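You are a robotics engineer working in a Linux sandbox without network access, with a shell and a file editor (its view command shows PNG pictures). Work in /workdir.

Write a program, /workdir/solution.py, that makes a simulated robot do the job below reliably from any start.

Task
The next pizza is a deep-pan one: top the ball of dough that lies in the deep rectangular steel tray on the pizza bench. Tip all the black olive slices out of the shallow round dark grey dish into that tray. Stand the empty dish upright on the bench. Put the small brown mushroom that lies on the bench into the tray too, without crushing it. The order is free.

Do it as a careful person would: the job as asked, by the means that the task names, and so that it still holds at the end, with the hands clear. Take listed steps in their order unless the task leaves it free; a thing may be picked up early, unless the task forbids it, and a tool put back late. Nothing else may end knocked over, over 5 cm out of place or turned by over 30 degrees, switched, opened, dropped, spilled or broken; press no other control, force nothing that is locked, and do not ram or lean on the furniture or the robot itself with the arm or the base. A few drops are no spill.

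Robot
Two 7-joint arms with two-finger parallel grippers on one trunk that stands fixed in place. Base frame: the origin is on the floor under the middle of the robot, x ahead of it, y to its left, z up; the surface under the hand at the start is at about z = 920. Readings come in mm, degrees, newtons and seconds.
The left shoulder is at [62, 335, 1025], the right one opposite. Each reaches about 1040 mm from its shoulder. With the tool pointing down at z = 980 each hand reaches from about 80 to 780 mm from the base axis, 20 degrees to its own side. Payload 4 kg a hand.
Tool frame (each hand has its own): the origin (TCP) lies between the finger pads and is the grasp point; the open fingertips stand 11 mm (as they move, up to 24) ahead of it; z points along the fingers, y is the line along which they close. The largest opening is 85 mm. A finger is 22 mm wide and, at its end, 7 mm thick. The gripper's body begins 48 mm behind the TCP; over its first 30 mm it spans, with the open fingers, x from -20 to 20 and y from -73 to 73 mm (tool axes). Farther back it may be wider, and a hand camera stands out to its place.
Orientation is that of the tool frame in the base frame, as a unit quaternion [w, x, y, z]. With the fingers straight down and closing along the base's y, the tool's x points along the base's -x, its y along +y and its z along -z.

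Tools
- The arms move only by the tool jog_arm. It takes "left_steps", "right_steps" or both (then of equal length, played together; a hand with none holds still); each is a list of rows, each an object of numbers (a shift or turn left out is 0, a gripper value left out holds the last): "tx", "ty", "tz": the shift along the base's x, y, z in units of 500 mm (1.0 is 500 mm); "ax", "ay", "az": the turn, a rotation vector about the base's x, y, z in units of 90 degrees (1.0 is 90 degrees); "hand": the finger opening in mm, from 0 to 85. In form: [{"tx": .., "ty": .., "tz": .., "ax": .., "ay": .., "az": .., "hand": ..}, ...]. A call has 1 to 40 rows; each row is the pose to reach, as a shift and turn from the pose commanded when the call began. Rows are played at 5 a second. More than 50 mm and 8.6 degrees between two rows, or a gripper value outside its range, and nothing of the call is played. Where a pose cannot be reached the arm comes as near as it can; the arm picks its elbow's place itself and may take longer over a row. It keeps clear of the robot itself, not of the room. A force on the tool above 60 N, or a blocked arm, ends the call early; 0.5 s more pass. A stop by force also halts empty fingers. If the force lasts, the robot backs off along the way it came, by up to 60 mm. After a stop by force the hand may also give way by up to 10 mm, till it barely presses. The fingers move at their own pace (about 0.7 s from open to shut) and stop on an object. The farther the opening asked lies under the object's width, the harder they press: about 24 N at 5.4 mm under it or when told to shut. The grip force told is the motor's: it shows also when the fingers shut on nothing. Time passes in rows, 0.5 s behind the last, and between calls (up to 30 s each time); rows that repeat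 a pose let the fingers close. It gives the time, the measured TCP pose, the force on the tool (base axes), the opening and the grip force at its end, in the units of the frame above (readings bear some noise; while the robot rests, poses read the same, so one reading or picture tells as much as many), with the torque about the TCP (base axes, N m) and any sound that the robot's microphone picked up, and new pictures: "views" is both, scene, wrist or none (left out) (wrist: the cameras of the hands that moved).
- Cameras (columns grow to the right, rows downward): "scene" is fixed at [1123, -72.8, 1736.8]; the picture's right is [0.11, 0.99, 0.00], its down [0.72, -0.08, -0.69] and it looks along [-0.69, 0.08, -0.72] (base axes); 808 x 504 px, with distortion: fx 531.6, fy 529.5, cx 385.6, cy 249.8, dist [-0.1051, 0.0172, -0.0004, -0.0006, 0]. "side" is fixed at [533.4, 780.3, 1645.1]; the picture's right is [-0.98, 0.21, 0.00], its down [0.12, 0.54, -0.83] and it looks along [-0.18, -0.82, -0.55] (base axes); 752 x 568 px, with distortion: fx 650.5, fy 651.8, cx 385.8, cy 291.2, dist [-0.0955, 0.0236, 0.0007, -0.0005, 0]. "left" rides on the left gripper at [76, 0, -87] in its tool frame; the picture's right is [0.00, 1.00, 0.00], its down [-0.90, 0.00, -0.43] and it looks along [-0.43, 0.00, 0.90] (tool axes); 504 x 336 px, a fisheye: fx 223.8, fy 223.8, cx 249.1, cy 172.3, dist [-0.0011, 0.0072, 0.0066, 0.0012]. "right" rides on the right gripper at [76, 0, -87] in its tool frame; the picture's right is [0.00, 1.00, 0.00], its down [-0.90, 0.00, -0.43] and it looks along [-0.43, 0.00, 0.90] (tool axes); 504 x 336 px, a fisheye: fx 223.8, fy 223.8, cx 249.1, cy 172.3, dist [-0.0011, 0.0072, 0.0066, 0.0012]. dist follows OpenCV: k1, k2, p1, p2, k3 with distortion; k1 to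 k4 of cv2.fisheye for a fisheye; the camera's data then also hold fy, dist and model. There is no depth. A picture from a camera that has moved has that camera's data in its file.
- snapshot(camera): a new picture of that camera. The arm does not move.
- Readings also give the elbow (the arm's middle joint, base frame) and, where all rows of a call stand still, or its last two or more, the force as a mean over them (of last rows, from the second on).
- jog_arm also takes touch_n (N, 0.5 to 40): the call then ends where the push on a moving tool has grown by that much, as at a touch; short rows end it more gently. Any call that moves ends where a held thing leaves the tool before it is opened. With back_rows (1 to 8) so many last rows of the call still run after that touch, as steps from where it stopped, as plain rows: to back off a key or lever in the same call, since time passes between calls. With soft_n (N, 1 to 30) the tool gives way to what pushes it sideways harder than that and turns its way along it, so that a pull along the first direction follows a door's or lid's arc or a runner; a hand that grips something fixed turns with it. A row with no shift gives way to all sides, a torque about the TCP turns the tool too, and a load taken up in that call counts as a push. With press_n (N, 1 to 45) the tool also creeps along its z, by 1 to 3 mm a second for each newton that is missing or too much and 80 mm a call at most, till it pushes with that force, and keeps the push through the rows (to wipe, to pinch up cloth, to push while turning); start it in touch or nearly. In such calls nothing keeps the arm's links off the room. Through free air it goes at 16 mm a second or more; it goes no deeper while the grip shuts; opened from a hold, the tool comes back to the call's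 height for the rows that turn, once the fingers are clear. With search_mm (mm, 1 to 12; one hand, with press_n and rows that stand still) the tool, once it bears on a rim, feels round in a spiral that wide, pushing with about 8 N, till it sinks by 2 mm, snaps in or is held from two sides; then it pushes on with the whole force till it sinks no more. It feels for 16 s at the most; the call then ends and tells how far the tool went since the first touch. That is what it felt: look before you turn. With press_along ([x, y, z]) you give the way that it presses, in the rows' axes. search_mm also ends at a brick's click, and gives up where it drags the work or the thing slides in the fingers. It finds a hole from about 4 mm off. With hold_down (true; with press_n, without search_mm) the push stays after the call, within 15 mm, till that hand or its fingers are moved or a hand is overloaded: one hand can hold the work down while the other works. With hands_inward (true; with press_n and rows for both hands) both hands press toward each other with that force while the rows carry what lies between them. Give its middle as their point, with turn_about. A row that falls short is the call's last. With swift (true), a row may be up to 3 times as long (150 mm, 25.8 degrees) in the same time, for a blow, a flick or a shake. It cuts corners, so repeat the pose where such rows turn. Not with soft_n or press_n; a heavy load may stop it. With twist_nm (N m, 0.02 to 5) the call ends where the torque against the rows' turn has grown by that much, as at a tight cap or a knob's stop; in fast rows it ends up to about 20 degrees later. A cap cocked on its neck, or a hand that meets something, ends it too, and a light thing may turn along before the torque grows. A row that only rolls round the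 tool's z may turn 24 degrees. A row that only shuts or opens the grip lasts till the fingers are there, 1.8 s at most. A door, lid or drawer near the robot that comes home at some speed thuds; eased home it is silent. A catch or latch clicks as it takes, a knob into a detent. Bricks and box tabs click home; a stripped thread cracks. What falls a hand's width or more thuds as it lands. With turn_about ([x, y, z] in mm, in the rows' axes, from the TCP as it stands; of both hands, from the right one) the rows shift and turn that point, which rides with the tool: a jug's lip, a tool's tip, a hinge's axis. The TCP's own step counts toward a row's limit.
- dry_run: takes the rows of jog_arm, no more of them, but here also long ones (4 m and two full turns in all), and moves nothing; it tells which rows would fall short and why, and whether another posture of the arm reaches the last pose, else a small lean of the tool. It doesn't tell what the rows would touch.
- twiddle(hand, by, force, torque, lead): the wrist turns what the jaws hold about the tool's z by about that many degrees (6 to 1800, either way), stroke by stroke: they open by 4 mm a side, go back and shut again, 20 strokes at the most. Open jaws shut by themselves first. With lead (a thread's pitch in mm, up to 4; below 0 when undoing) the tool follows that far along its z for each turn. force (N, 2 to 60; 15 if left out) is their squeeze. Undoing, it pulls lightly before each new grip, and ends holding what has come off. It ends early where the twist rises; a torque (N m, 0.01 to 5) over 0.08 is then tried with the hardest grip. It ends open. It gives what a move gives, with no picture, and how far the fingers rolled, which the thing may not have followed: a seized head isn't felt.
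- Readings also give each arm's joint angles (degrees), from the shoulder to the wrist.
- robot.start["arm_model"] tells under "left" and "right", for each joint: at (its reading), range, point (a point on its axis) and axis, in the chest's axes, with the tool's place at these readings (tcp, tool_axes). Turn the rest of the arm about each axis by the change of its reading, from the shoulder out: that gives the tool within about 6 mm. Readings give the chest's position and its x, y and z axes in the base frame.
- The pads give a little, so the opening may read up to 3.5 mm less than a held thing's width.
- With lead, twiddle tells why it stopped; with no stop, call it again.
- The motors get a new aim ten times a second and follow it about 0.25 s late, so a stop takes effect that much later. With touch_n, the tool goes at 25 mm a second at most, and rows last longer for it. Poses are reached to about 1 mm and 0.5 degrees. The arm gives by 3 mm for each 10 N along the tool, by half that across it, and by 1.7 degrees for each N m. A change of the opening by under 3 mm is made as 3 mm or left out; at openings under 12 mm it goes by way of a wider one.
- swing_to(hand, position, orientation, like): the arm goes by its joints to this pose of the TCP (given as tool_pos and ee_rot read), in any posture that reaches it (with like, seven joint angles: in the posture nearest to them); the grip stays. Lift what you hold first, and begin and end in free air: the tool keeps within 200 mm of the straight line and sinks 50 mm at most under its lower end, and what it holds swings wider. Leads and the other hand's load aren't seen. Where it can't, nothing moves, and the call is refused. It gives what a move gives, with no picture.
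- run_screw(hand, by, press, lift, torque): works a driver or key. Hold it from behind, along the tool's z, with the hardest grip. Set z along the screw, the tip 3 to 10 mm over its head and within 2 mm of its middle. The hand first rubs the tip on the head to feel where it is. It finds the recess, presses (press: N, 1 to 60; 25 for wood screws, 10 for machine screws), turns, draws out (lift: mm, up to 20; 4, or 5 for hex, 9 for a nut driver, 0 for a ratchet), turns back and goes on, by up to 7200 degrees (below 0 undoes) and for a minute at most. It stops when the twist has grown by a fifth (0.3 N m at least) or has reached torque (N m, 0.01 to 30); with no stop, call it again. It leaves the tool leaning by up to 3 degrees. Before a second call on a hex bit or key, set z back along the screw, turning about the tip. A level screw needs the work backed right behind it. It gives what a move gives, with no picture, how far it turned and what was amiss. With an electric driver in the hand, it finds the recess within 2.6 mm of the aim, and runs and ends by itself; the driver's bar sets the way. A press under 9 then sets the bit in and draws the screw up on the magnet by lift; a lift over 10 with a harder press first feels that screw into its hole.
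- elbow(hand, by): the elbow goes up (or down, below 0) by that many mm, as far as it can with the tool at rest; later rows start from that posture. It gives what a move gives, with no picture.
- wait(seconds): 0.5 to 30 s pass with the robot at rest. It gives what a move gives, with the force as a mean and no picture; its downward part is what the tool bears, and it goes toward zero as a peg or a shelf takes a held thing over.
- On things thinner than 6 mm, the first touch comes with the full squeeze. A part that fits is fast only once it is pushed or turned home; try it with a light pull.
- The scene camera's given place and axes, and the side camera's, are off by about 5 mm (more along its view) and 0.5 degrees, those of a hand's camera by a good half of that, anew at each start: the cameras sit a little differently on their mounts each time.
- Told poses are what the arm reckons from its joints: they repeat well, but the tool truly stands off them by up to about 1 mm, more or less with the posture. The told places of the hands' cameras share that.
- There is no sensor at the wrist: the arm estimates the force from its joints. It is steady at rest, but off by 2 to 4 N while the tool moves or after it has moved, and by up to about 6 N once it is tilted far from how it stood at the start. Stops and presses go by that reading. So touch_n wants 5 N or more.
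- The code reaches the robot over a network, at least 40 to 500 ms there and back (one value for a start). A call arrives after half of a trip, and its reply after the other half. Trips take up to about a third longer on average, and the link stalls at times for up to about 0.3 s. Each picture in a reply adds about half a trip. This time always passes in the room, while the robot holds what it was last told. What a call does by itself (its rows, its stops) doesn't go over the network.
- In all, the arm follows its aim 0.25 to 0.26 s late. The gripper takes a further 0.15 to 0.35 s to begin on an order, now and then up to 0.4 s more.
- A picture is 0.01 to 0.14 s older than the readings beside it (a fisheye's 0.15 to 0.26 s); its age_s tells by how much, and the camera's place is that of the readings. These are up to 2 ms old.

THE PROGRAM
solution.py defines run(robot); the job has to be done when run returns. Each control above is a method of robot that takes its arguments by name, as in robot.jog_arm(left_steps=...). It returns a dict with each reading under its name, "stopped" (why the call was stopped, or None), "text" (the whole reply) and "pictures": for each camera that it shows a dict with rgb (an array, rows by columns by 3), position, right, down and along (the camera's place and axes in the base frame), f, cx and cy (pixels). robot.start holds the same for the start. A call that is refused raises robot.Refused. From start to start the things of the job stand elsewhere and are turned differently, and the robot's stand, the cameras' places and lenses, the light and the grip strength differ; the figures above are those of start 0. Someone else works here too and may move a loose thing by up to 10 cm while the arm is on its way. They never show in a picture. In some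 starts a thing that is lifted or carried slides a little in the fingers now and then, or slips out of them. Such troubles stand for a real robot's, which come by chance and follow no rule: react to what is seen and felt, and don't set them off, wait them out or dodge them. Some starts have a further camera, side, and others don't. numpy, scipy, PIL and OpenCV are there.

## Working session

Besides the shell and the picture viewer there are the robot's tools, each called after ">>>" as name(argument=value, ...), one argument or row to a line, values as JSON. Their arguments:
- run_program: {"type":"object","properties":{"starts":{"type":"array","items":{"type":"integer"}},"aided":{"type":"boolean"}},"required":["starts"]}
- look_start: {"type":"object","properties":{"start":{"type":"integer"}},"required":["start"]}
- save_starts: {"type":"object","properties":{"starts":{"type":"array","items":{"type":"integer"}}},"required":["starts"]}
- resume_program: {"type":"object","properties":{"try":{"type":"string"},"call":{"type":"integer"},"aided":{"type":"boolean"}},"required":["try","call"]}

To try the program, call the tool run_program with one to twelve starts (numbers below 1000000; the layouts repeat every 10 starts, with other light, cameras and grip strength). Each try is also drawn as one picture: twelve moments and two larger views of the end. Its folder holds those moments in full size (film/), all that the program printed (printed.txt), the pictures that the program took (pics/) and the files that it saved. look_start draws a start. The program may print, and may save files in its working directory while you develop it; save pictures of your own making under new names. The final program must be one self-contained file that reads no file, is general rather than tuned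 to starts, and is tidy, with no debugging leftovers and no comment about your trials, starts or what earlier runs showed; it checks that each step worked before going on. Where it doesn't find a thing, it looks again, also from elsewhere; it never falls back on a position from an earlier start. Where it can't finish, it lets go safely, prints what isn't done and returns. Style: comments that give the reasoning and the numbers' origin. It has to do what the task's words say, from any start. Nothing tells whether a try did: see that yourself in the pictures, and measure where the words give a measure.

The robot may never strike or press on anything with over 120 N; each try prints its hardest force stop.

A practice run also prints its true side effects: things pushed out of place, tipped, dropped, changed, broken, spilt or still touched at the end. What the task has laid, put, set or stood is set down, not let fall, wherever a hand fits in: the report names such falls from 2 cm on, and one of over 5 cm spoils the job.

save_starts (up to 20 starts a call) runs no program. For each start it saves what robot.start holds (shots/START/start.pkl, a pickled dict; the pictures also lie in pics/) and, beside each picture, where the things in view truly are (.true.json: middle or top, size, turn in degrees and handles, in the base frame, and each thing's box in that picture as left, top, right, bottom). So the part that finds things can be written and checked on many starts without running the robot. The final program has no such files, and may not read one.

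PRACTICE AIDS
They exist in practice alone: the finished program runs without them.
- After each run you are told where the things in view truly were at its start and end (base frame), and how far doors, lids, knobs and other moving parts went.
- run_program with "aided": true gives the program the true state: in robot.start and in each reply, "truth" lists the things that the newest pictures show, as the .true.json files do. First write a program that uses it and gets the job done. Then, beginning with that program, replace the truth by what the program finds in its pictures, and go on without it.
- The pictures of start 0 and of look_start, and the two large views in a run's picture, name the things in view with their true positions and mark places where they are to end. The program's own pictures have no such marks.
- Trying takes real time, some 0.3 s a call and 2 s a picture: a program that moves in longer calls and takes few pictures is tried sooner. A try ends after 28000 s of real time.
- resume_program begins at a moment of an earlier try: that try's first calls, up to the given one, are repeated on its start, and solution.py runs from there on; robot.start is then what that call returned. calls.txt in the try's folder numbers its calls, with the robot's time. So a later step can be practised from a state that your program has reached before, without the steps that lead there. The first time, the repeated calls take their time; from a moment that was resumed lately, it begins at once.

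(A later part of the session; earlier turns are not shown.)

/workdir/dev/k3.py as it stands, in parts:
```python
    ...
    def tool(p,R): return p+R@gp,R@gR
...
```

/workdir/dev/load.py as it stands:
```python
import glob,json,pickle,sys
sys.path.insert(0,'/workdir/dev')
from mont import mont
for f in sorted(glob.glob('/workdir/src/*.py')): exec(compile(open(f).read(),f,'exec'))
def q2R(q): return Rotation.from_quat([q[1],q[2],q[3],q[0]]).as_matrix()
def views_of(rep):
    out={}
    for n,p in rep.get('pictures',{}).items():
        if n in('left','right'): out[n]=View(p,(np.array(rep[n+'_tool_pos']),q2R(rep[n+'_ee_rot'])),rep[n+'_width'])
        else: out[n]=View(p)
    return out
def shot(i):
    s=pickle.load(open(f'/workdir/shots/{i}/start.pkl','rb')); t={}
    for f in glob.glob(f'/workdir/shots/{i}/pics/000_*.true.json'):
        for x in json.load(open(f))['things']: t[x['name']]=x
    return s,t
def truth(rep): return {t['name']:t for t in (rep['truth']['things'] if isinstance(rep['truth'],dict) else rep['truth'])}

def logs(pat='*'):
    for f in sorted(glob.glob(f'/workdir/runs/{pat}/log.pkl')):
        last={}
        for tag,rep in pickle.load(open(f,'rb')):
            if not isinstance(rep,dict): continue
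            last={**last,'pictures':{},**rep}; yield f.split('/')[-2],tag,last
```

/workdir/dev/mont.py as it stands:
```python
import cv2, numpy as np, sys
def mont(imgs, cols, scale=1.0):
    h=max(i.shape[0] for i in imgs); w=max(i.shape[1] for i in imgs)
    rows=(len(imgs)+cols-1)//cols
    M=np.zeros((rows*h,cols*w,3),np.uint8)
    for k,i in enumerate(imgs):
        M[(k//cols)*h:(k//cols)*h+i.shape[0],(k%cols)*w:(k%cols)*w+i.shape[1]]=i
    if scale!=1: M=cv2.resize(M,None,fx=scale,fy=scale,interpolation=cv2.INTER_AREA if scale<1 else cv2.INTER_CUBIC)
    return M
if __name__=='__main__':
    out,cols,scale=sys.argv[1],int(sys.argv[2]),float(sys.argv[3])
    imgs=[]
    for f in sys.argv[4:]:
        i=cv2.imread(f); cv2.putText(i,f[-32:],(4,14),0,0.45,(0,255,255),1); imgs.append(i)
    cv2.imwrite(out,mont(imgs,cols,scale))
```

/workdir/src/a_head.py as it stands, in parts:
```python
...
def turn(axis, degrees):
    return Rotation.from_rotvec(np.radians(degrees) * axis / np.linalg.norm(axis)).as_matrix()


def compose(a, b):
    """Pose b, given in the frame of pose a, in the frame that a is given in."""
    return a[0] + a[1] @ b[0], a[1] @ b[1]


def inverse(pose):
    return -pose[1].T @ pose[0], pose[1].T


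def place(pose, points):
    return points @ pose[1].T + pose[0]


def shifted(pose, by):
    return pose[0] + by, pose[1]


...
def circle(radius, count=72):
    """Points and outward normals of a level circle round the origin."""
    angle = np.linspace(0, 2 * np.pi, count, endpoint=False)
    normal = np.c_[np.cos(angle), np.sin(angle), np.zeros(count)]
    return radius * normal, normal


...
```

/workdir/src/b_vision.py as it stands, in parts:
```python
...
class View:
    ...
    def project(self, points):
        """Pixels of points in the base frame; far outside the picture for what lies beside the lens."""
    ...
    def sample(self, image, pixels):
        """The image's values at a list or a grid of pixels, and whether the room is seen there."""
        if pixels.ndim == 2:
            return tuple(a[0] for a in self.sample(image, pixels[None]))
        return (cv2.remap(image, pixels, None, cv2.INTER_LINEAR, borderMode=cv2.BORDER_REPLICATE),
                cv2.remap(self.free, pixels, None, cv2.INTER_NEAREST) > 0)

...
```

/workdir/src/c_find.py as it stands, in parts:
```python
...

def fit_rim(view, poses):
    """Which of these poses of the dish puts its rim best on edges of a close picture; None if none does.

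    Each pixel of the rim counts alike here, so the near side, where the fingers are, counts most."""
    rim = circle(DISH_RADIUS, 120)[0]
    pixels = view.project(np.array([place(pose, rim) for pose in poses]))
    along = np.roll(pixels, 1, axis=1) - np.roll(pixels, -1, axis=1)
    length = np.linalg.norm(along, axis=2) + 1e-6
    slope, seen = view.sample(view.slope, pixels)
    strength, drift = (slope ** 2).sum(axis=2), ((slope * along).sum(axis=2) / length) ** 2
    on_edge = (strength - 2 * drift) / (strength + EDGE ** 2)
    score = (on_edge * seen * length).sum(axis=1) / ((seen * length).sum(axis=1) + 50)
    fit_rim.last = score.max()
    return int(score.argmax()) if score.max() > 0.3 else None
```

View /workdir/v/a.png

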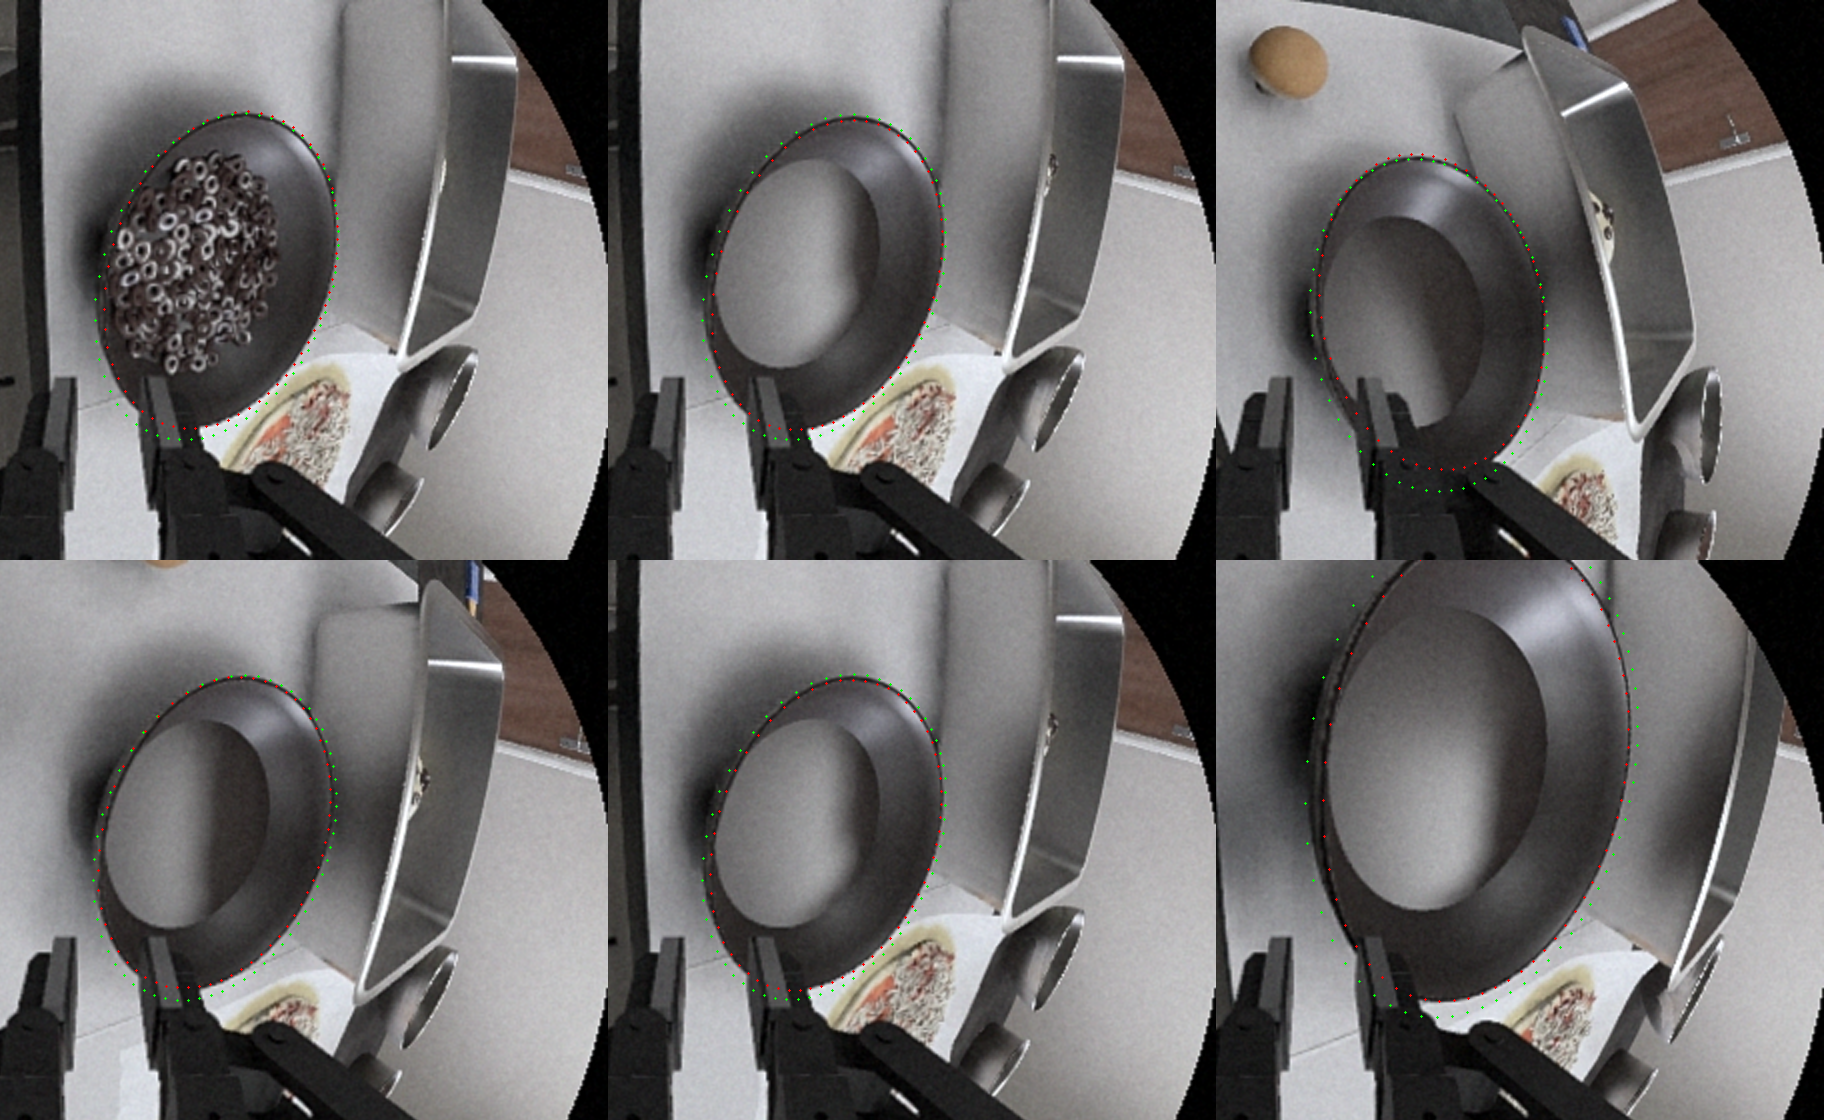

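```bash
cd /workdir/dev; cat > t10.py <<'EOF'
from load import *
from collections import Counter
C=Counter()
def box(r,step):
    return np.stack(np.meshgrid(*[np.arange(-a,a+.01,step) for a in r]),-1).reshape(-1,3)
out=[]
for i in range(40):
    s,t=shot(i)
    for n in t:
        if n in('stoneware dish','mushroom','dough tray'): C[n,tuple(t[n]['size'])]+=1
    V=views_of(s); line=''
    for h in('left','right'):
        v=V[h]; c0=c=np.r_[t['stoneware dish']['centre'][:2],RIM_Z]
        for r,st in (((18,18,18),3),((3,3,3),1)):
                P=c+box(r,st); k=fit_rim(v,[(p,np.eye(3)) for p in P]); c=P[k]
        e=v.axes@(c-c0); out.append(e); line+=f'{e.round(0)} {fit_rim.last:.2f} f={v.camera["f"]:.0f}  '
    if i in(0,4,8,9,11): print(i,line)
print(C); print(np.mean(out,0),np.std(out,0),np.abs(out).max(0))
EOF
python3 t10.py
```

```text
0 [-5. -4. 16.] 0.81 f=224  [ 3. -0.  3.] 0.80 f=224  
4 [-2. -3.  5.] 0.88 f=224  [-1. -1. -6.] 0.90 f=224  
8 [-0.  6.  2.] 0.88 f=224  [-1.  2. -1.] 0.91 f=224  
9 [-3. -6. -9.] 0.87 f=224  [-4. -3. -4.] 0.86 f=224  
11 [-0.  0.  4.] 0.89 f=224  [ 4. -5.  8.] 0.91 f=224  
Counter({('stoneware dish', (193.0, 190.0, 46.0)): 40, ('dough tray', (325.0, 265.0, 100.0)): 40, ('mushroom', (50.0, 50.0, 44.0)): 40})
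[-0.375255  -1.3848175 -0.8383475] [2.46754276 2.69035446 4.87728828] [ 6.9864  9.3066 16.5131]
```

```bash
cd /workdir; python3 - <<'EOF'
s=open('src/c_find.py').read()
s=s[:s.index("def fit_rim")]+'''def fit_rim(view, pose_at, spans):
    """The figures for which pose_at puts the dish's rim best on the edges of a close picture, or None.

    Each figure is tried over its span, first in steps of 2, then of 0.5. Each pixel of the rim
    counts alike here, so the near side, where the fingers are, counts most."""
    rim = circle(DISH_RADIUS, 100)[0]
    best = np.zeros(len(spans))
    for spans, step in ((spans, 2), ([(-2, 2)] * len(spans), 0.5)):
        tries = best + list(itertools.product(*(np.arange(low, high + 0.1, step) for low, high in spans)))
        pixels = view.project(np.array([place(pose_at(figures), rim) for figures in tries]))
        along = np.roll(pixels, 1, axis=1) - np.roll(pixels, -1, axis=1)
        length = np.linalg.norm(along, axis=2) + 1e-6
        slope, seen = view.sample(view.slope, pixels)
        strength, drift = (slope ** 2).sum(axis=2), ((slope * along).sum(axis=2) / length) ** 2
        on_edge = (strength - 2 * drift) / (strength + EDGE ** 2)
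        score = (on_edge * seen * length).sum(axis=1) / ((seen * length).sum(axis=1) + 50)
        best = tries[score.argmax()]
    fit_rim.last = score.max()
    return best if score.max() > 0.5 else None  # the rim scores about 0.8, chance up to 0.4


def dish_up_close(view, near):
    """The middle of the dish on the bench, if it still stands about at `near`. A camera's place is
    least sure along its view, so that error is fitted too."""
    ways = np.array([X, Y, view.axes[2]])
    found = fit_rim(view, lambda by: (np.r_[near, RIM_Z] + by @ ways, np.eye(3)), [(-14, 14), (-14, 14), (-18, 18)])
    return None if found is None else near + found[:2]
'''
open('src/c_find.py','w').write(s)
EOF
cd dev; cat > t9.py <<'EOF'
from load import *
import time
for f,tag,rep in logs():
    if tag in('pre','at','') and 'right' in rep['pictures'] and 'truth' in rep:
        t=truth(rep)['stoneware dish']; v=views_of(rep)['right']; c=np.array(t['centre'][:2]); t0=time.time()
        d=dish_up_close(v,c+[3,-5]); s=fit_rim.last; dt=time.time()-t0; dish_up_close(v,c+[0,40])
        print(f,tag,(np.r_[d-c,0]@v.tool[1]).round(1),round(s,2),round(fit_rim.last,2),round(dt,2))
print()
for f,tag,rep in logs('00[236]*'):
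    if 'right' not in rep['pictures'] or tag in('pre','pre2','at','look'): continue
    t=truth(rep)['stoneware dish']; v=views_of(rep)['right']
    if tag=='shut':
        nominal=compose(inverse(v.tool),(np.r_[t['centre'][:2],RIM_Z],np.eye(3)))
        ways=v.axes@v.tool[1]
        bias=fit_rim(v,lambda b:compose(v.tool,shifted(nominal,b@ways)),[(-8,8),(-8,8),(-18,18)])@ways
        print('bias',bias.round(1),fit_rim.last)
    def slid(p): return compose((np.array([0,0,p[0]]),turn(Y,p[1]/2)),nominal)
    t0=time.time(); p=fit_rim(v,lambda p:compose(v.tool,shifted(slid(p),bias)),[(-6,30),(-60,60)])
    if p is None: print(f,tag,'none',fit_rim.last); continue
    o=''
    for q in (p,(0,0)):
        P=compose(v.tool,slid(q)); o+=f" | err {(place(P,np.array([0,0,-22.]))-t['centre']).round(0)} tilt {np.degrees(np.arccos(min(1,P[1][2,2]))):.1f}"
    print(f,tag,p,round(fit_rim.last,2),o,'true tilt',t['tilt'],round(time.time()-t0,2))
EOF
python3 t9.py
```

```text
002_start0 pre [-3.3  2.4  1.3] 0.71 0.31 0.2
002_start0 at [-3.4  0.8  0.4] 0.83 0.41 0.18
002_start0 pre [ 1.5 -2.3 -1.2] 0.74 0.32 0.17
003_start9 pre [3.1 1.5 0.9] 0.86 0.39 0.18
003_start9 at [2.  3.1 1.7] 0.89 0.36 0.17
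003_start9 pre [-3.   3.8  2.2] 0.86 0.37 0.17
006_start0 pre [-2.5  1.8  1. ] 0.88 0.39 0.16
006_start0 pre [-0.3  1.8  1. ] 0.88 0.33 0.16
006_start0 pre [-1.1  2.3  1. ] 0.86 0.35 0.17
006_start0 pre [-3.   0.4  0.2] 0.88 0.35 0.17
007_start11 pre [5.  3.1 1.7] 0.78 0.41 0.17
007_start11 pre [1.5 3.5 1.9] 0.83 0.38 0.17
007_start11 pre [6.4 4.2 6.4] 0.77 0.32 0.17
007_start11 pre [5.  1.8 1. ] 0.83 0.33 0.17
007_start4 pre [-1. -0. -0.] 0.78 0.33 0.17
007_start4 pre [-4.   0.9  0.5] 0.88 0.35 0.13
007_start4 pre [1.6 2.4 2.5] 0.85 0.39 0.12
007_start4 pre [-3.  -0.9 -0.5] 0.83 0.33 0.12
007_start8 pre [-0.5  2.2  1.2] 0.83 0.36 0.12
007_start8 pre [-3.   2.2  1.2] 0.83 0.39 0.12
007_start8 pre [4.4 3.6 4.9] 0.83 0.36 0.12
007_start8 pre [1.  2.6 1.5] 0.83 0.37 0.13
008_start11  [2.5 3.5 1.9] 0.82 0.39 0.12
008_start11  [3.  4.4 2.4] 0.87 0.42 0.12

bias [-1.3  3.   1.6] 0.8597234
002_start0 shut [-0.5 -1. ] 0.87  | err [ 0. -1.  0.] tilt 0.4 | err [0. 0. 0.] tilt 0.0 true tilt 0 0.04
002_start0 l10 [ 2.5 -2. ] 0.67  | err [ 3. -1. -1.] tilt 1.6 | err [ 1. -1.  1.] tilt 1.1 true tilt 2 0.04
002_start0 l50 [4. 0.] 0.62  | err [ 3. -0. -3.] tilt 0.5 | err [ 1. -1.  1.] tilt 0.5 true tilt 2 0.04
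002_start0 l50 [6. 4.] 0.65  | err [ 3.  2. -5.] tilt 1.4 | err [ 1. -1.  1.] tilt 0.5 true tilt 2 0.04
002_start0 down [ 3. -1.] 0.73  | err [ 2. -1. -2.] tilt 0.7 | err [ 1. -1.  1.] tilt 0.5 true tilt 1 0.04
bias [-0.2  1.5 -0.7] 0.87331325
003_start9 shut [0. 0.] 0.87  | err [-0.  0. -1.] tilt 0.0 | err [-0.  0. -1.] tilt 0.0 true tilt 1 0.04
003_start9 lift [ 2.  -1.5] 0.8  | err [ 1. -1. -3.] tilt 0.8 | err [ 0. -0. -1.] tilt 0.6 true tilt 1 0.04
003_start9 a15 [ 2.5 -1.5] 0.73  | err [ 1. -0. -4.] tilt 13.8 | err [-0.  0. -1.] tilt 14.4 true tilt 14 0.04
003_start9 a30 [7.5 1.5] 0.74  | err [ 2.  4. -7.] tilt 30.1 | err [-1.  1. -0.] tilt 29.6 true tilt 29 0.04
003_start9 a45 [-0.5 -2. ] 0.82  | err [-1.  2. -1.] tilt 43.8 | err [-0.  3. -0.] tilt 44.5 true tilt 44 0.04
003_start9 a60 [-0.5 -1.5] 0.79  | err [-0.  2.  0.] tilt 58.8 | err [-0.  2.  0.] tilt 59.4 true tilt 59 0.04
003_start9 a75 [-2.5 -9.5] 0.61  | err [-1.  0.  2.] tilt 71.1 | err [2. 4. 5.] tilt 74.5 true tilt 70 0.04
003_start9 a90 [-3.  -9.5] 0.59  | err [-2. -0.  2.] tilt 86.2 | err [1. 4. 5.] tilt 89.6 true tilt 85 0.04
003_start9 a105 [ 7. -7.] 0.55  | err [ 0. 10.  3.] tilt 102.1 | err [2. 3. 6.] tilt 104.6 true tilt 100 0.04
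003_start9 a120 [ 0.  -8.5] 0.5  | err [-1.  4.  4.] tilt 116.2 | err [1. 3. 7.] tilt 119.3 true tilt 113 0.04
003_start9 back [ -0.5 -21. ] 0.7  | err [-1.  0. -3.] tilt 8.5 | err [ 2. 10. -3.] tilt 0.9 true tilt 9 0.04
003_start9 down [ -1.  -16.5] 0.73  | err [-1.  2. -2.] tilt 6.4 | err [ 2. 10. -3.] tilt 2.4 true tilt 8 0.04
bias [-1.8  3.   1.4] 0.8883086
006_start0 shut [0. 0.] 0.89  | err [0. 0. 0.] tilt 0.0 | err [0. 0. 0.] tilt 0.0 true tilt 0 0.04
006_start0 lift [ 2.5 -0.5] 0.83  | err [ 1.  1. -2.] tilt 0.3 | err [-0.  1.  1.] tilt 0.2 true tilt 0 0.04
006_start0 90 none 0.48180386
006_start0 120 none 0.4517551
006_start0 back [  3.5 -18.5] 0.81  | err [-0.  2. -1.] tilt 7.9 | err [-1. 11.  1.] tilt 0.3 true tilt 7 0.04
bias [-1.8  3.5  1.4] 0.88757336
006_start0 shut [-0.5  0. ] 0.89  | err [-0. -0.  0.] tilt 0.0 | err [ 0. -0.  0.] tilt 0.0 true tilt 0 0.04
006_start0 lift [ 1.5 -5. ] 0.74  | err [-3.  0.  2.] tilt 2.5 | err [-3.  2.  3.] tilt 0.6 true tilt 1 0.04
006_start0 90 none 0.3680364
006_start0 120 none 0.45209825
006_start0 back [12.   3.5] 0.58  | err [-1.  3. -3.] tilt 0.9 | err [-8. -2.  6.] tilt 0.7 true tilt 4 0.04
bias [-1.3  2.   0.5] 0.90176594
006_start0 shut [0. 0.] 0.9  | err [ 0. -0.  0.] tilt 0.0 | err [ 0. -0.  0.] tilt 0.0 true tilt 0 0.04
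006_start0 lift [-6.5 -6.5] 0.52  | err [-2. -1. 10.] tilt 2.9 | err [1. 4. 5.] tilt 0.6 true tilt 3 0.04
006_start0 90 [6. 0.] 0.57  | err [ 1.  7. -3.] tilt 89.8 | err [ 1.  2. -0.] tilt 89.8 true tilt 89 0.04
006_start0 120 [5.5 0. ] 0.58  | err [3. 9. 4.] tilt 119.7 | err [2. 4. 3.] tilt 119.7 true tilt 114 0.04
006_start0 back [ -5.5 -21. ] 0.58  | err [-5. -3. 14.] tilt 8.8 | err [-1.  8.  9.] tilt 0.5 true tilt 3 0.04
bias [-2.5  2.5  0.5] 0.8953679
006_start0 shut [ 0.  -0.5] 0.9  | err [ 0. -0. -0.] tilt 0.2 | err [0. 0. 0.] tilt 0.0 true tilt 0 0.04
006_start0 lift [ 4. -1.] 0.71  | err [ 2. -1. -2.] tilt 0.4 | err [ 0. -1.  1.] tilt 0.1 true tilt 1 0.04
006_start0 90 [0.  1.5] 0.66  | err [1. 0. 2.] tilt 90.3 | err [1. 0. 1.] tilt 89.8 true tilt 89 0.04
006_start0 120 [-2.  0.] 0.67  | err [ 0. -1.  0.] tilt 119.9 | err [1. 1. 1.] tilt 119.9 true tilt 119 0.04
006_start0 back [ 4.5 -1.5] 0.77  | err [ 2. -1. -3.] tilt 0.7 | err [ 0. -0.  1.] tilt 0.2 true tilt 1 0.04
```

```bash
cd /workdir; python3 - <<'EOF'
s=open('src/c_find.py').read()
s=s[:s.index("def fit_rim")]+'''def fit_rim(view, dish, ways, spans):
    """Move the dish's pose so that its rim lies best on the edges of a close picture; None if it won't.

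    Poses are in the frame of the camera's own tool. Each of `ways` is a shift and a turn about the TCP
    in degrees; it is tried up to its span either way, in steps of 2, then of 0.5. Each pixel of the
    rim counts alike, so the near side, where the fingers are, counts most."""
    rim = place(dish, circle(DISH_RADIUS, 100)[0])
    best = np.zeros(6)
    for spans, step in ((spans, 2), ([2] * len(spans), 0.5)):
        tries = best + np.array(list(itertools.product(*(np.arange(-s, s + 0.1, step) for s in spans)))) @ ways
        turns = Rotation.from_rotvec(tries[:, 3:], degrees=True).as_matrix()
        pixels = view.project(place(view.tool, rim @ turns.transpose(0, 2, 1) + tries[:, None, :3]))
        along = np.roll(pixels, 1, axis=1) - np.roll(pixels, -1, axis=1)
        length = np.linalg.norm(along, axis=2) + 1e-6
        slope, seen = view.sample(view.slope, pixels)
        strength, drift = (slope ** 2).sum(axis=2), ((slope * along).sum(axis=2) / length) ** 2
        on_edge = (strength - 2 * drift) / (strength + EDGE ** 2)
        score = (on_edge * seen * length).sum(axis=1) / ((seen * length).sum(axis=1) + 50)
        best = tries[score.argmax()]
    fit_rim.last = score.max(), best
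    if score.max() < 0.5:  # the rim scores about 0.8, chance up to 0.4
        return None
    return compose((best[:3], turns[score.argmax()]), dish)
'''
open('src/c_find.py','w').write(s)
EOF
cd dev; cat > t9.py <<'EOF'
from load import *
import time
for f,tag,rep in logs('00[236]*'):
    if 'right' not in rep['pictures'] or tag in('pre','pre2','at','look'): continue
    t=truth(rep)['stoneware dish']; v=views_of(rep)['right']
    if tag=='shut':
        nominal=compose(inverse(v.tool),(np.r_[t['centre'][:2],RIM_Z],np.eye(3)))
        bias=fit_rim(v,nominal,np.c_[v.axes@v.tool[1],np.zeros((3,3))],[8,8,18])[0]-nominal[0]
        print('bias',bias.round(1),fit_rim.last[0]); held=nominal
    v.position=v.position-v.tool[1]@bias
    t0=time.time(); p=fit_rim(v,held,np.array([[0,0,1,0,0,0],[0,0,0,0,.5,0],[0,0,0,.5,0,0]]),[14,28,16])
    if p is None: print(f,tag,'none',fit_rim.last); continue
    o=''; held=p
    for q in (p,nominal):
        P=compose(v.tool,q); o+=f" | err {(place(P,np.array([0,0,-22.]))-t['centre']).round(0)} tilt {np.degrees(np.arccos(min(1,P[1][2,2]))):.1f}"
    d=compose(p,inverse(nominal))
    print(f,tag,d[0].round(0),Rotation.from_matrix(d[1]).as_rotvec(degrees=True).round(1),round(fit_rim.last[0],2),o,'true tilt',t['tilt'],round(time.time()-t0,2))
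EOF
python3 t9.py
```

```text
bias [-1.3  3.   1.6] 0.8597234
002_start0 shut [ 0.  0. -0.] [ 0.  -0.5  0. ] 0.87  | err [ 0. -1.  0.] tilt 0.4 | err [0. 0. 0.] tilt 0.0 true tilt 0 0.24
002_start0 l10 [-0. -0.  6.] [-0.5  0.3  0. ] 0.7  | err [ 3.  0. -3.] tilt 0.6 | err [ 1. -1.  1.] tilt 1.1 true tilt 2 0.16
002_start0 l50 [0. 0. 7.] [-1.5  0.8  0. ] 0.67  | err [ 4.  1. -3.] tilt 1.1 | err [ 1. -1.  1.] tilt 0.5 true tilt 2 0.16
002_start0 l50 [ 0. -0.  3.] [1. 2. 0.] 0.69  | err [ 1.  1. -4.] tilt 1.9 | err [ 1. -1.  1.] tilt 0.5 true tilt 2 0.16
002_start0 down [ 0. -0.  5.] [-0.8 -0.5  0. ] 0.72  | err [ 3. -1. -3.] tilt 1.4 | err [ 1. -1.  1.] tilt 0.5 true tilt 1 0.16
bias [-0.2  1.5 -0.7] 0.87331325
003_start9 shut [0. 0. 0.] [0. 0. 0.] 0.87  | err [-0.  0. -1.] tilt 0.0 | err [-0.  0. -1.] tilt 0.0 true tilt 1 0.17
003_start9 lift [0. 0. 8.] [-1.5 -0.5  0. ] 0.85  | err [ 4. -2. -6.] tilt 2.1 | err [ 0. -0. -1.] tilt 0.6 true tilt 1 0.16
003_start9 a15 [ 0. -0.  7.] [-1.2 -0.3  0. ] 0.83  | err [ 3.  0. -6.] tilt 13.6 | err [-0.  0. -1.] tilt 14.4 true tilt 14 0.16
003_start9 a30 [ 0. -0.  7.] [-1.5 -0.   0. ] 0.84  | err [ 2.  2. -5.] tilt 28.8 | err [-1.  1. -0.] tilt 29.6 true tilt 29 0.17
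003_start9 a45 [-0. -0.  3.] [-1.  -1.2 -0. ] 0.83  | err [ 1.  3. -3.] tilt 43.0 | err [-0.  3. -0.] tilt 44.5 true tilt 44 0.16
003_start9 a60 [-0. -0. -2.] [-0.  -1.2 -0. ] 0.8  | err [-1.  1.  0.] tilt 58.4 | err [-0.  2.  0.] tilt 59.4 true tilt 59 0.19
003_start9 a75 [-0. -0.  5.] [-2.  -4.5  0. ] 0.76  | err [ 1.  4. -1.] tilt 70.1 | err [2. 4. 5.] tilt 74.5 true tilt 70 0.17
003_start9 a90 [ 0. -0.  9.] [-3.5 -4.3  0.1] 0.7  | err [ 2.  6. -1.] tilt 84.6 | err [1. 4. 5.] tilt 89.6 true tilt 85 0.16
003_start9 a105 [ 0. -0. 11.] [-3.2 -3.8  0.1] 0.64  | err [2. 9. 1.] tilt 100.0 | err [2. 3. 6.] tilt 104.6 true tilt 100 0.17
003_start9 a120 [-0.  0. 13.] [-5.7 -4.7  0.1] 0.87  | err [ 3. 10.  1.] tilt 112.5 | err [1. 3. 7.] tilt 119.3 true tilt 113 0.16
003_start9 back [-1. -0.  4.] [ -3.  -10.7  -0.3] 0.86  | err [ 1. -1. -2.] tilt 9.5 | err [ 2. 10. -3.] tilt 0.9 true tilt 9 0.16
003_start9 down [-1. -0.  1.] [-2.5 -8.5 -0.3] 0.9  | err [-0.  1.  0.] tilt 7.8 | err [ 2. 10. -3.] tilt 2.4 true tilt 8 0.16
bias [-1.8  3.   1.4] 0.8883086
006_start0 shut [0. 0. 0.] [0. 0. 0.] 0.89  | err [0. 0. 0.] tilt 0.0 | err [0. 0. 0.] tilt 0.0 true tilt 0 0.16
006_start0 lift [ 0.  0. -1.] [ 1.  -0.2  0. ] 0.85  | err [-1.  1.  0.] tilt 0.9 | err [-0.  1.  1.] tilt 0.2 true tilt 0 0.16
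006_start0 90 [ 0. -0. -4.] [-1.5 -5.5  0.1] 0.54  | err [ 0. -9.  4.] tilt 86.0 | err [ 3. -1.  4.] tilt 89.6 true tilt 89 0.16
006_start0 120 [ 1. -0.  8.] [ -6.  -10.5   0.2] 0.74  | err [ 2.  3. -0.] tilt 110.0 | err [8. 3. 8.] tilt 119.6 true tilt 111 0.16
006_start0 back [ 1. -2. -8.] [  2.2 -10.5  -0.6] 0.8  | err [-8.  2.  5.] tilt 9.6 | err [-1. 11.  1.] tilt 0.3 true tilt 7 0.17
bias [-1.8  3.5  1.4] 0.88757336
006_start0 shut [ 0. -0.  1.] [-0.5 -0.3  0. ] 0.89  | err [ 1. -0. -0.] tilt 0.4 | err [ 0. -0.  0.] tilt 0.0 true tilt 0 0.16
006_start0 lift [-0.  0.  4.] [-1.2 -2.8 -0. ] 0.75  | err [-2. -0.  2.] tilt 2.5 | err [-3.  2.  3.] tilt 0.6 true tilt 1 0.17
006_start0 90 [ 0.  0. 14.] [-5.5  0.5  0.1] 0.54  | err [ 0. -0.  0.] tilt 84.5 | err [-3. -5.  7.] tilt 89.2 true tilt 84 0.14
006_start0 120 [-0.  1. 30.] [-9.7 -1.7  0. ] 0.62  | err [ 0.  9. -3.] tilt 111.0 | err [-2. -7.  5.] tilt 119.4 true tilt 114 0.14
006_start0 back [-1.  0. 30.] [-7.7 -2.  -0.1] 0.79  | err [ 7.  0. -7.] tilt 6.7 | err [-8. -2.  6.] tilt 0.7 true tilt 4 0.14
bias [-1.3  2.   0.5] 0.90176594
006_start0 shut [ 0. -0. -0.] [0. 0. 0.] 0.9  | err [ 0. -0.  0.] tilt 0.0 | err [ 0. -0.  0.] tilt 0.0 true tilt 0 0.14
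006_start0 lift [  0.  -0. -16.] [ 5.3 -3.  -0. ] 0.66  | err [-7. -1. 10.] tilt 6.5 | err [1. 4. 5.] tilt 0.6 true tilt 3 0.15
006_start0 90 [-1. -1. -5.] [ 0.2  0.7 -0. ] 0.61  | err [-1. -2.  3.] tilt 90.2 | err [ 1.  2. -0.] tilt 89.8 true tilt 89 0.14
006_start0 120 [-1. -2.  2.] [-2.3 -0.5 -0.1] 0.73  | err [1. 3. 3.] tilt 117.6 | err [2. 4. 3.] tilt 119.7 true tilt 114 0.14
006_start0 back [ -1.  -2. -14.] [ 4.5 -7.5 -0.2] 0.62  | err [-11.  -1.  13.] tilt 8.2 | err [-1.  8.  9.] tilt 0.5 true tilt 3 0.14
bias [-2.5  2.5  0.5] 0.8953679
006_start0 shut [-0. -0. -1.] [ 0.2 -0.2 -0. ] 0.9  | err [-0. -0.  0.] tilt 0.3 | err [0. 0. 0.] tilt 0.0 true tilt 0 0.19
006_start0 lift [ 0. -0.  3.] [ 0.2 -0.7  0. ] 0.71  | err [ 1. -2. -2.] tilt 0.6 | err [ 0. -1.  1.] tilt 0.1 true tilt 1 0.15
006_start0 90 [0. 0. 5.] [-1.5  1.   0. ] 0.73  | err [3. 3. 1.] tilt 89.7 | err [1. 0. 1.] tilt 89.8 true tilt 89 0.14
006_start0 120 [0. 0. 4.] [-1.7  0.  -0. ] 0.83  | err [2. 3. 0.] tilt 118.8 | err [1. 1. 1.] tilt 119.9 true tilt 119 0.16
006_start0 back [-0. -0.  4.] [-0.2 -0.2 -0. ] 0.77  | err [ 2. -0. -2.] tilt 0.5 | err [ 0. -0.  1.] tilt 0.2 true tilt 1 0.14
```

```bash
cd /workdir/dev; cat > t9.py <<'EOF'
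from load import *
im=[]
for f,tag,rep in logs('006*'):
    if 'right' not in rep['pictures'] or tag in('pre','pre2','at','look'): continue
    t=truth(rep)['stoneware dish']; v=views_of(rep)['right']
    if tag=='shut':
        nominal=compose(inverse(v.tool),(np.r_[t['centre'][:2],RIM_Z],np.eye(3)))
        bias=fit_rim(v,nominal,np.c_[v.axes@v.tool[1],np.zeros((3,3))],[8,8,18])[0]-nominal[0]; held=nominal
    v.position=v.position-v.tool[1]@bias
    p=fit_rim(v,held,np.array([[0,0,1,0,0,0],[0,0,0,0,.5,0],[0,0,0,.5,0,0]]),[14,28,16]); held=p
    o=cv2.resize((255*(v.camera['rgb'][:,:,::-1]/255)**0.7).astype(np.uint8),None,fx=1.6,fy=1.6,interpolation=cv2.INTER_CUBIC)
    for q,col in((nominal,(0,255,0)),(p,(0,0,255))):
        for u in v.project(place(compose(v.tool,q),np.vstack([circle(DISH_RADIUS,60)[0],circle(67,40)[0]-41*Z]))): cv2.circle(o,tuple(int(a) for a in (u+.25)*1.6),1,col,-1)
    im.append(o[20:500,370:750])
cv2.imwrite('/workdir/v/a.png',mont(im[:15],5))
EOF
python3 t9.py
```

```text
(no output)
```

View /workdir/v/a.png

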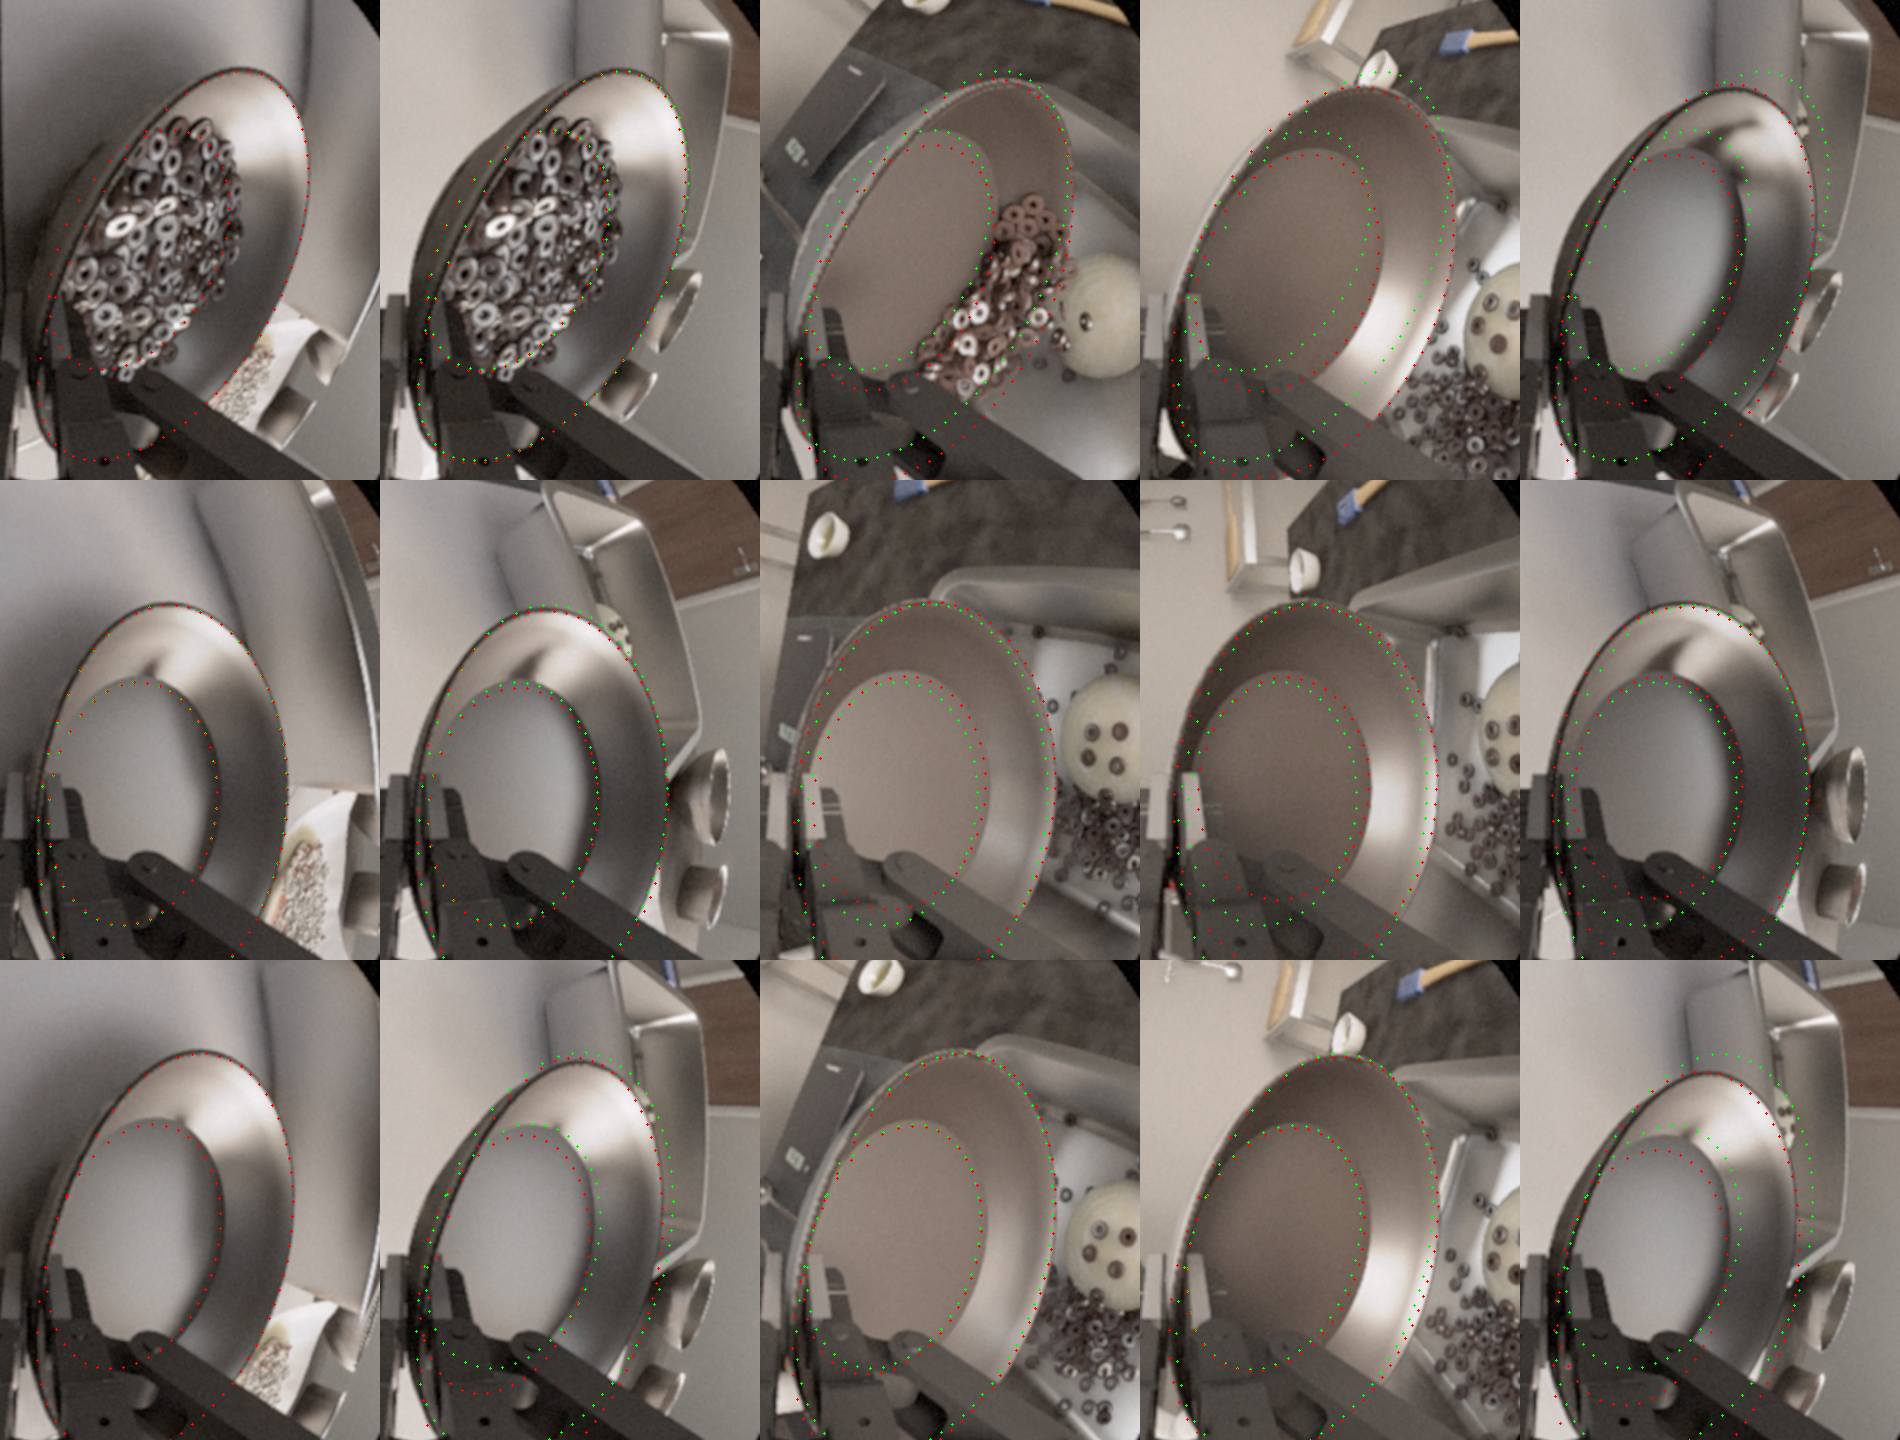

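```bash
cd /workdir/dev; cat > t11.py <<'EOF'
from load import *
im=[]
def resp(v,dish):
    mask=np.zeros_like(v.free); cv2.fillPoly(mask,[v.project(place(dish,circle(DISH_RADIUS-14)[0])).astype(np.int32)],1)
    mask&=v.free
    s=7*v.camera['f']/np.linalg.norm(place(dish,-40*Z)-v.position)/2
    g=v.slope*mask[...,None]; n=(g**2).sum(2); f=(g[...,0]+1j*g[...,1])**2/(n+EDGE**2); a=np.abs(f)
    r=ndimage.gaussian_filter(a,s)-np.abs(ndimage.gaussian_filter(f,s))
    return r*mask,mask,s
for f,tag,rep in logs('00[23678]*'):
    if 'right' not in rep['pictures']: continue
    t=truth(rep)['stoneware dish']; v=views_of(rep)['right']
    if tag in('pre','pre2','at','look','','shut'):
        dish=(np.r_[t['centre'][:2],RIM_Z],np.eye(3)); held=compose(inverse(v.tool),dish)
    else:
        held=fit_rim(v,held,np.array([[0,0,1,0,0,0],[0,0,0,0,.5,0]]),[14,28]) or held; dish=compose(v.tool,held)
    r,mask,s=resp(v,dish); print(f,tag,round(s,1),r.max().round(2),np.percentile(v.green[mask>0],[1,50]).round(3))
    if len(im)<12 and (tag in('a90','a105') or f>'006' and tag in('90','120','back')):
        o=v.camera['rgb'][:,:,::-1].copy(); im.append(np.hstack([o[:,240:480],cv2.applyColorMap(np.clip(r*500,0,255).astype(np.uint8),2)[:,240:480]]))
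cv2.imwrite('/workdir/v/a.png',mont(im,4))
EOF
python3 t11.py | column -c 200
```

```text
bash: column: command not found
Exception ignored on flushing sys.stdout:
BrokenPipeError: [Errno 32] Broken pipe
```

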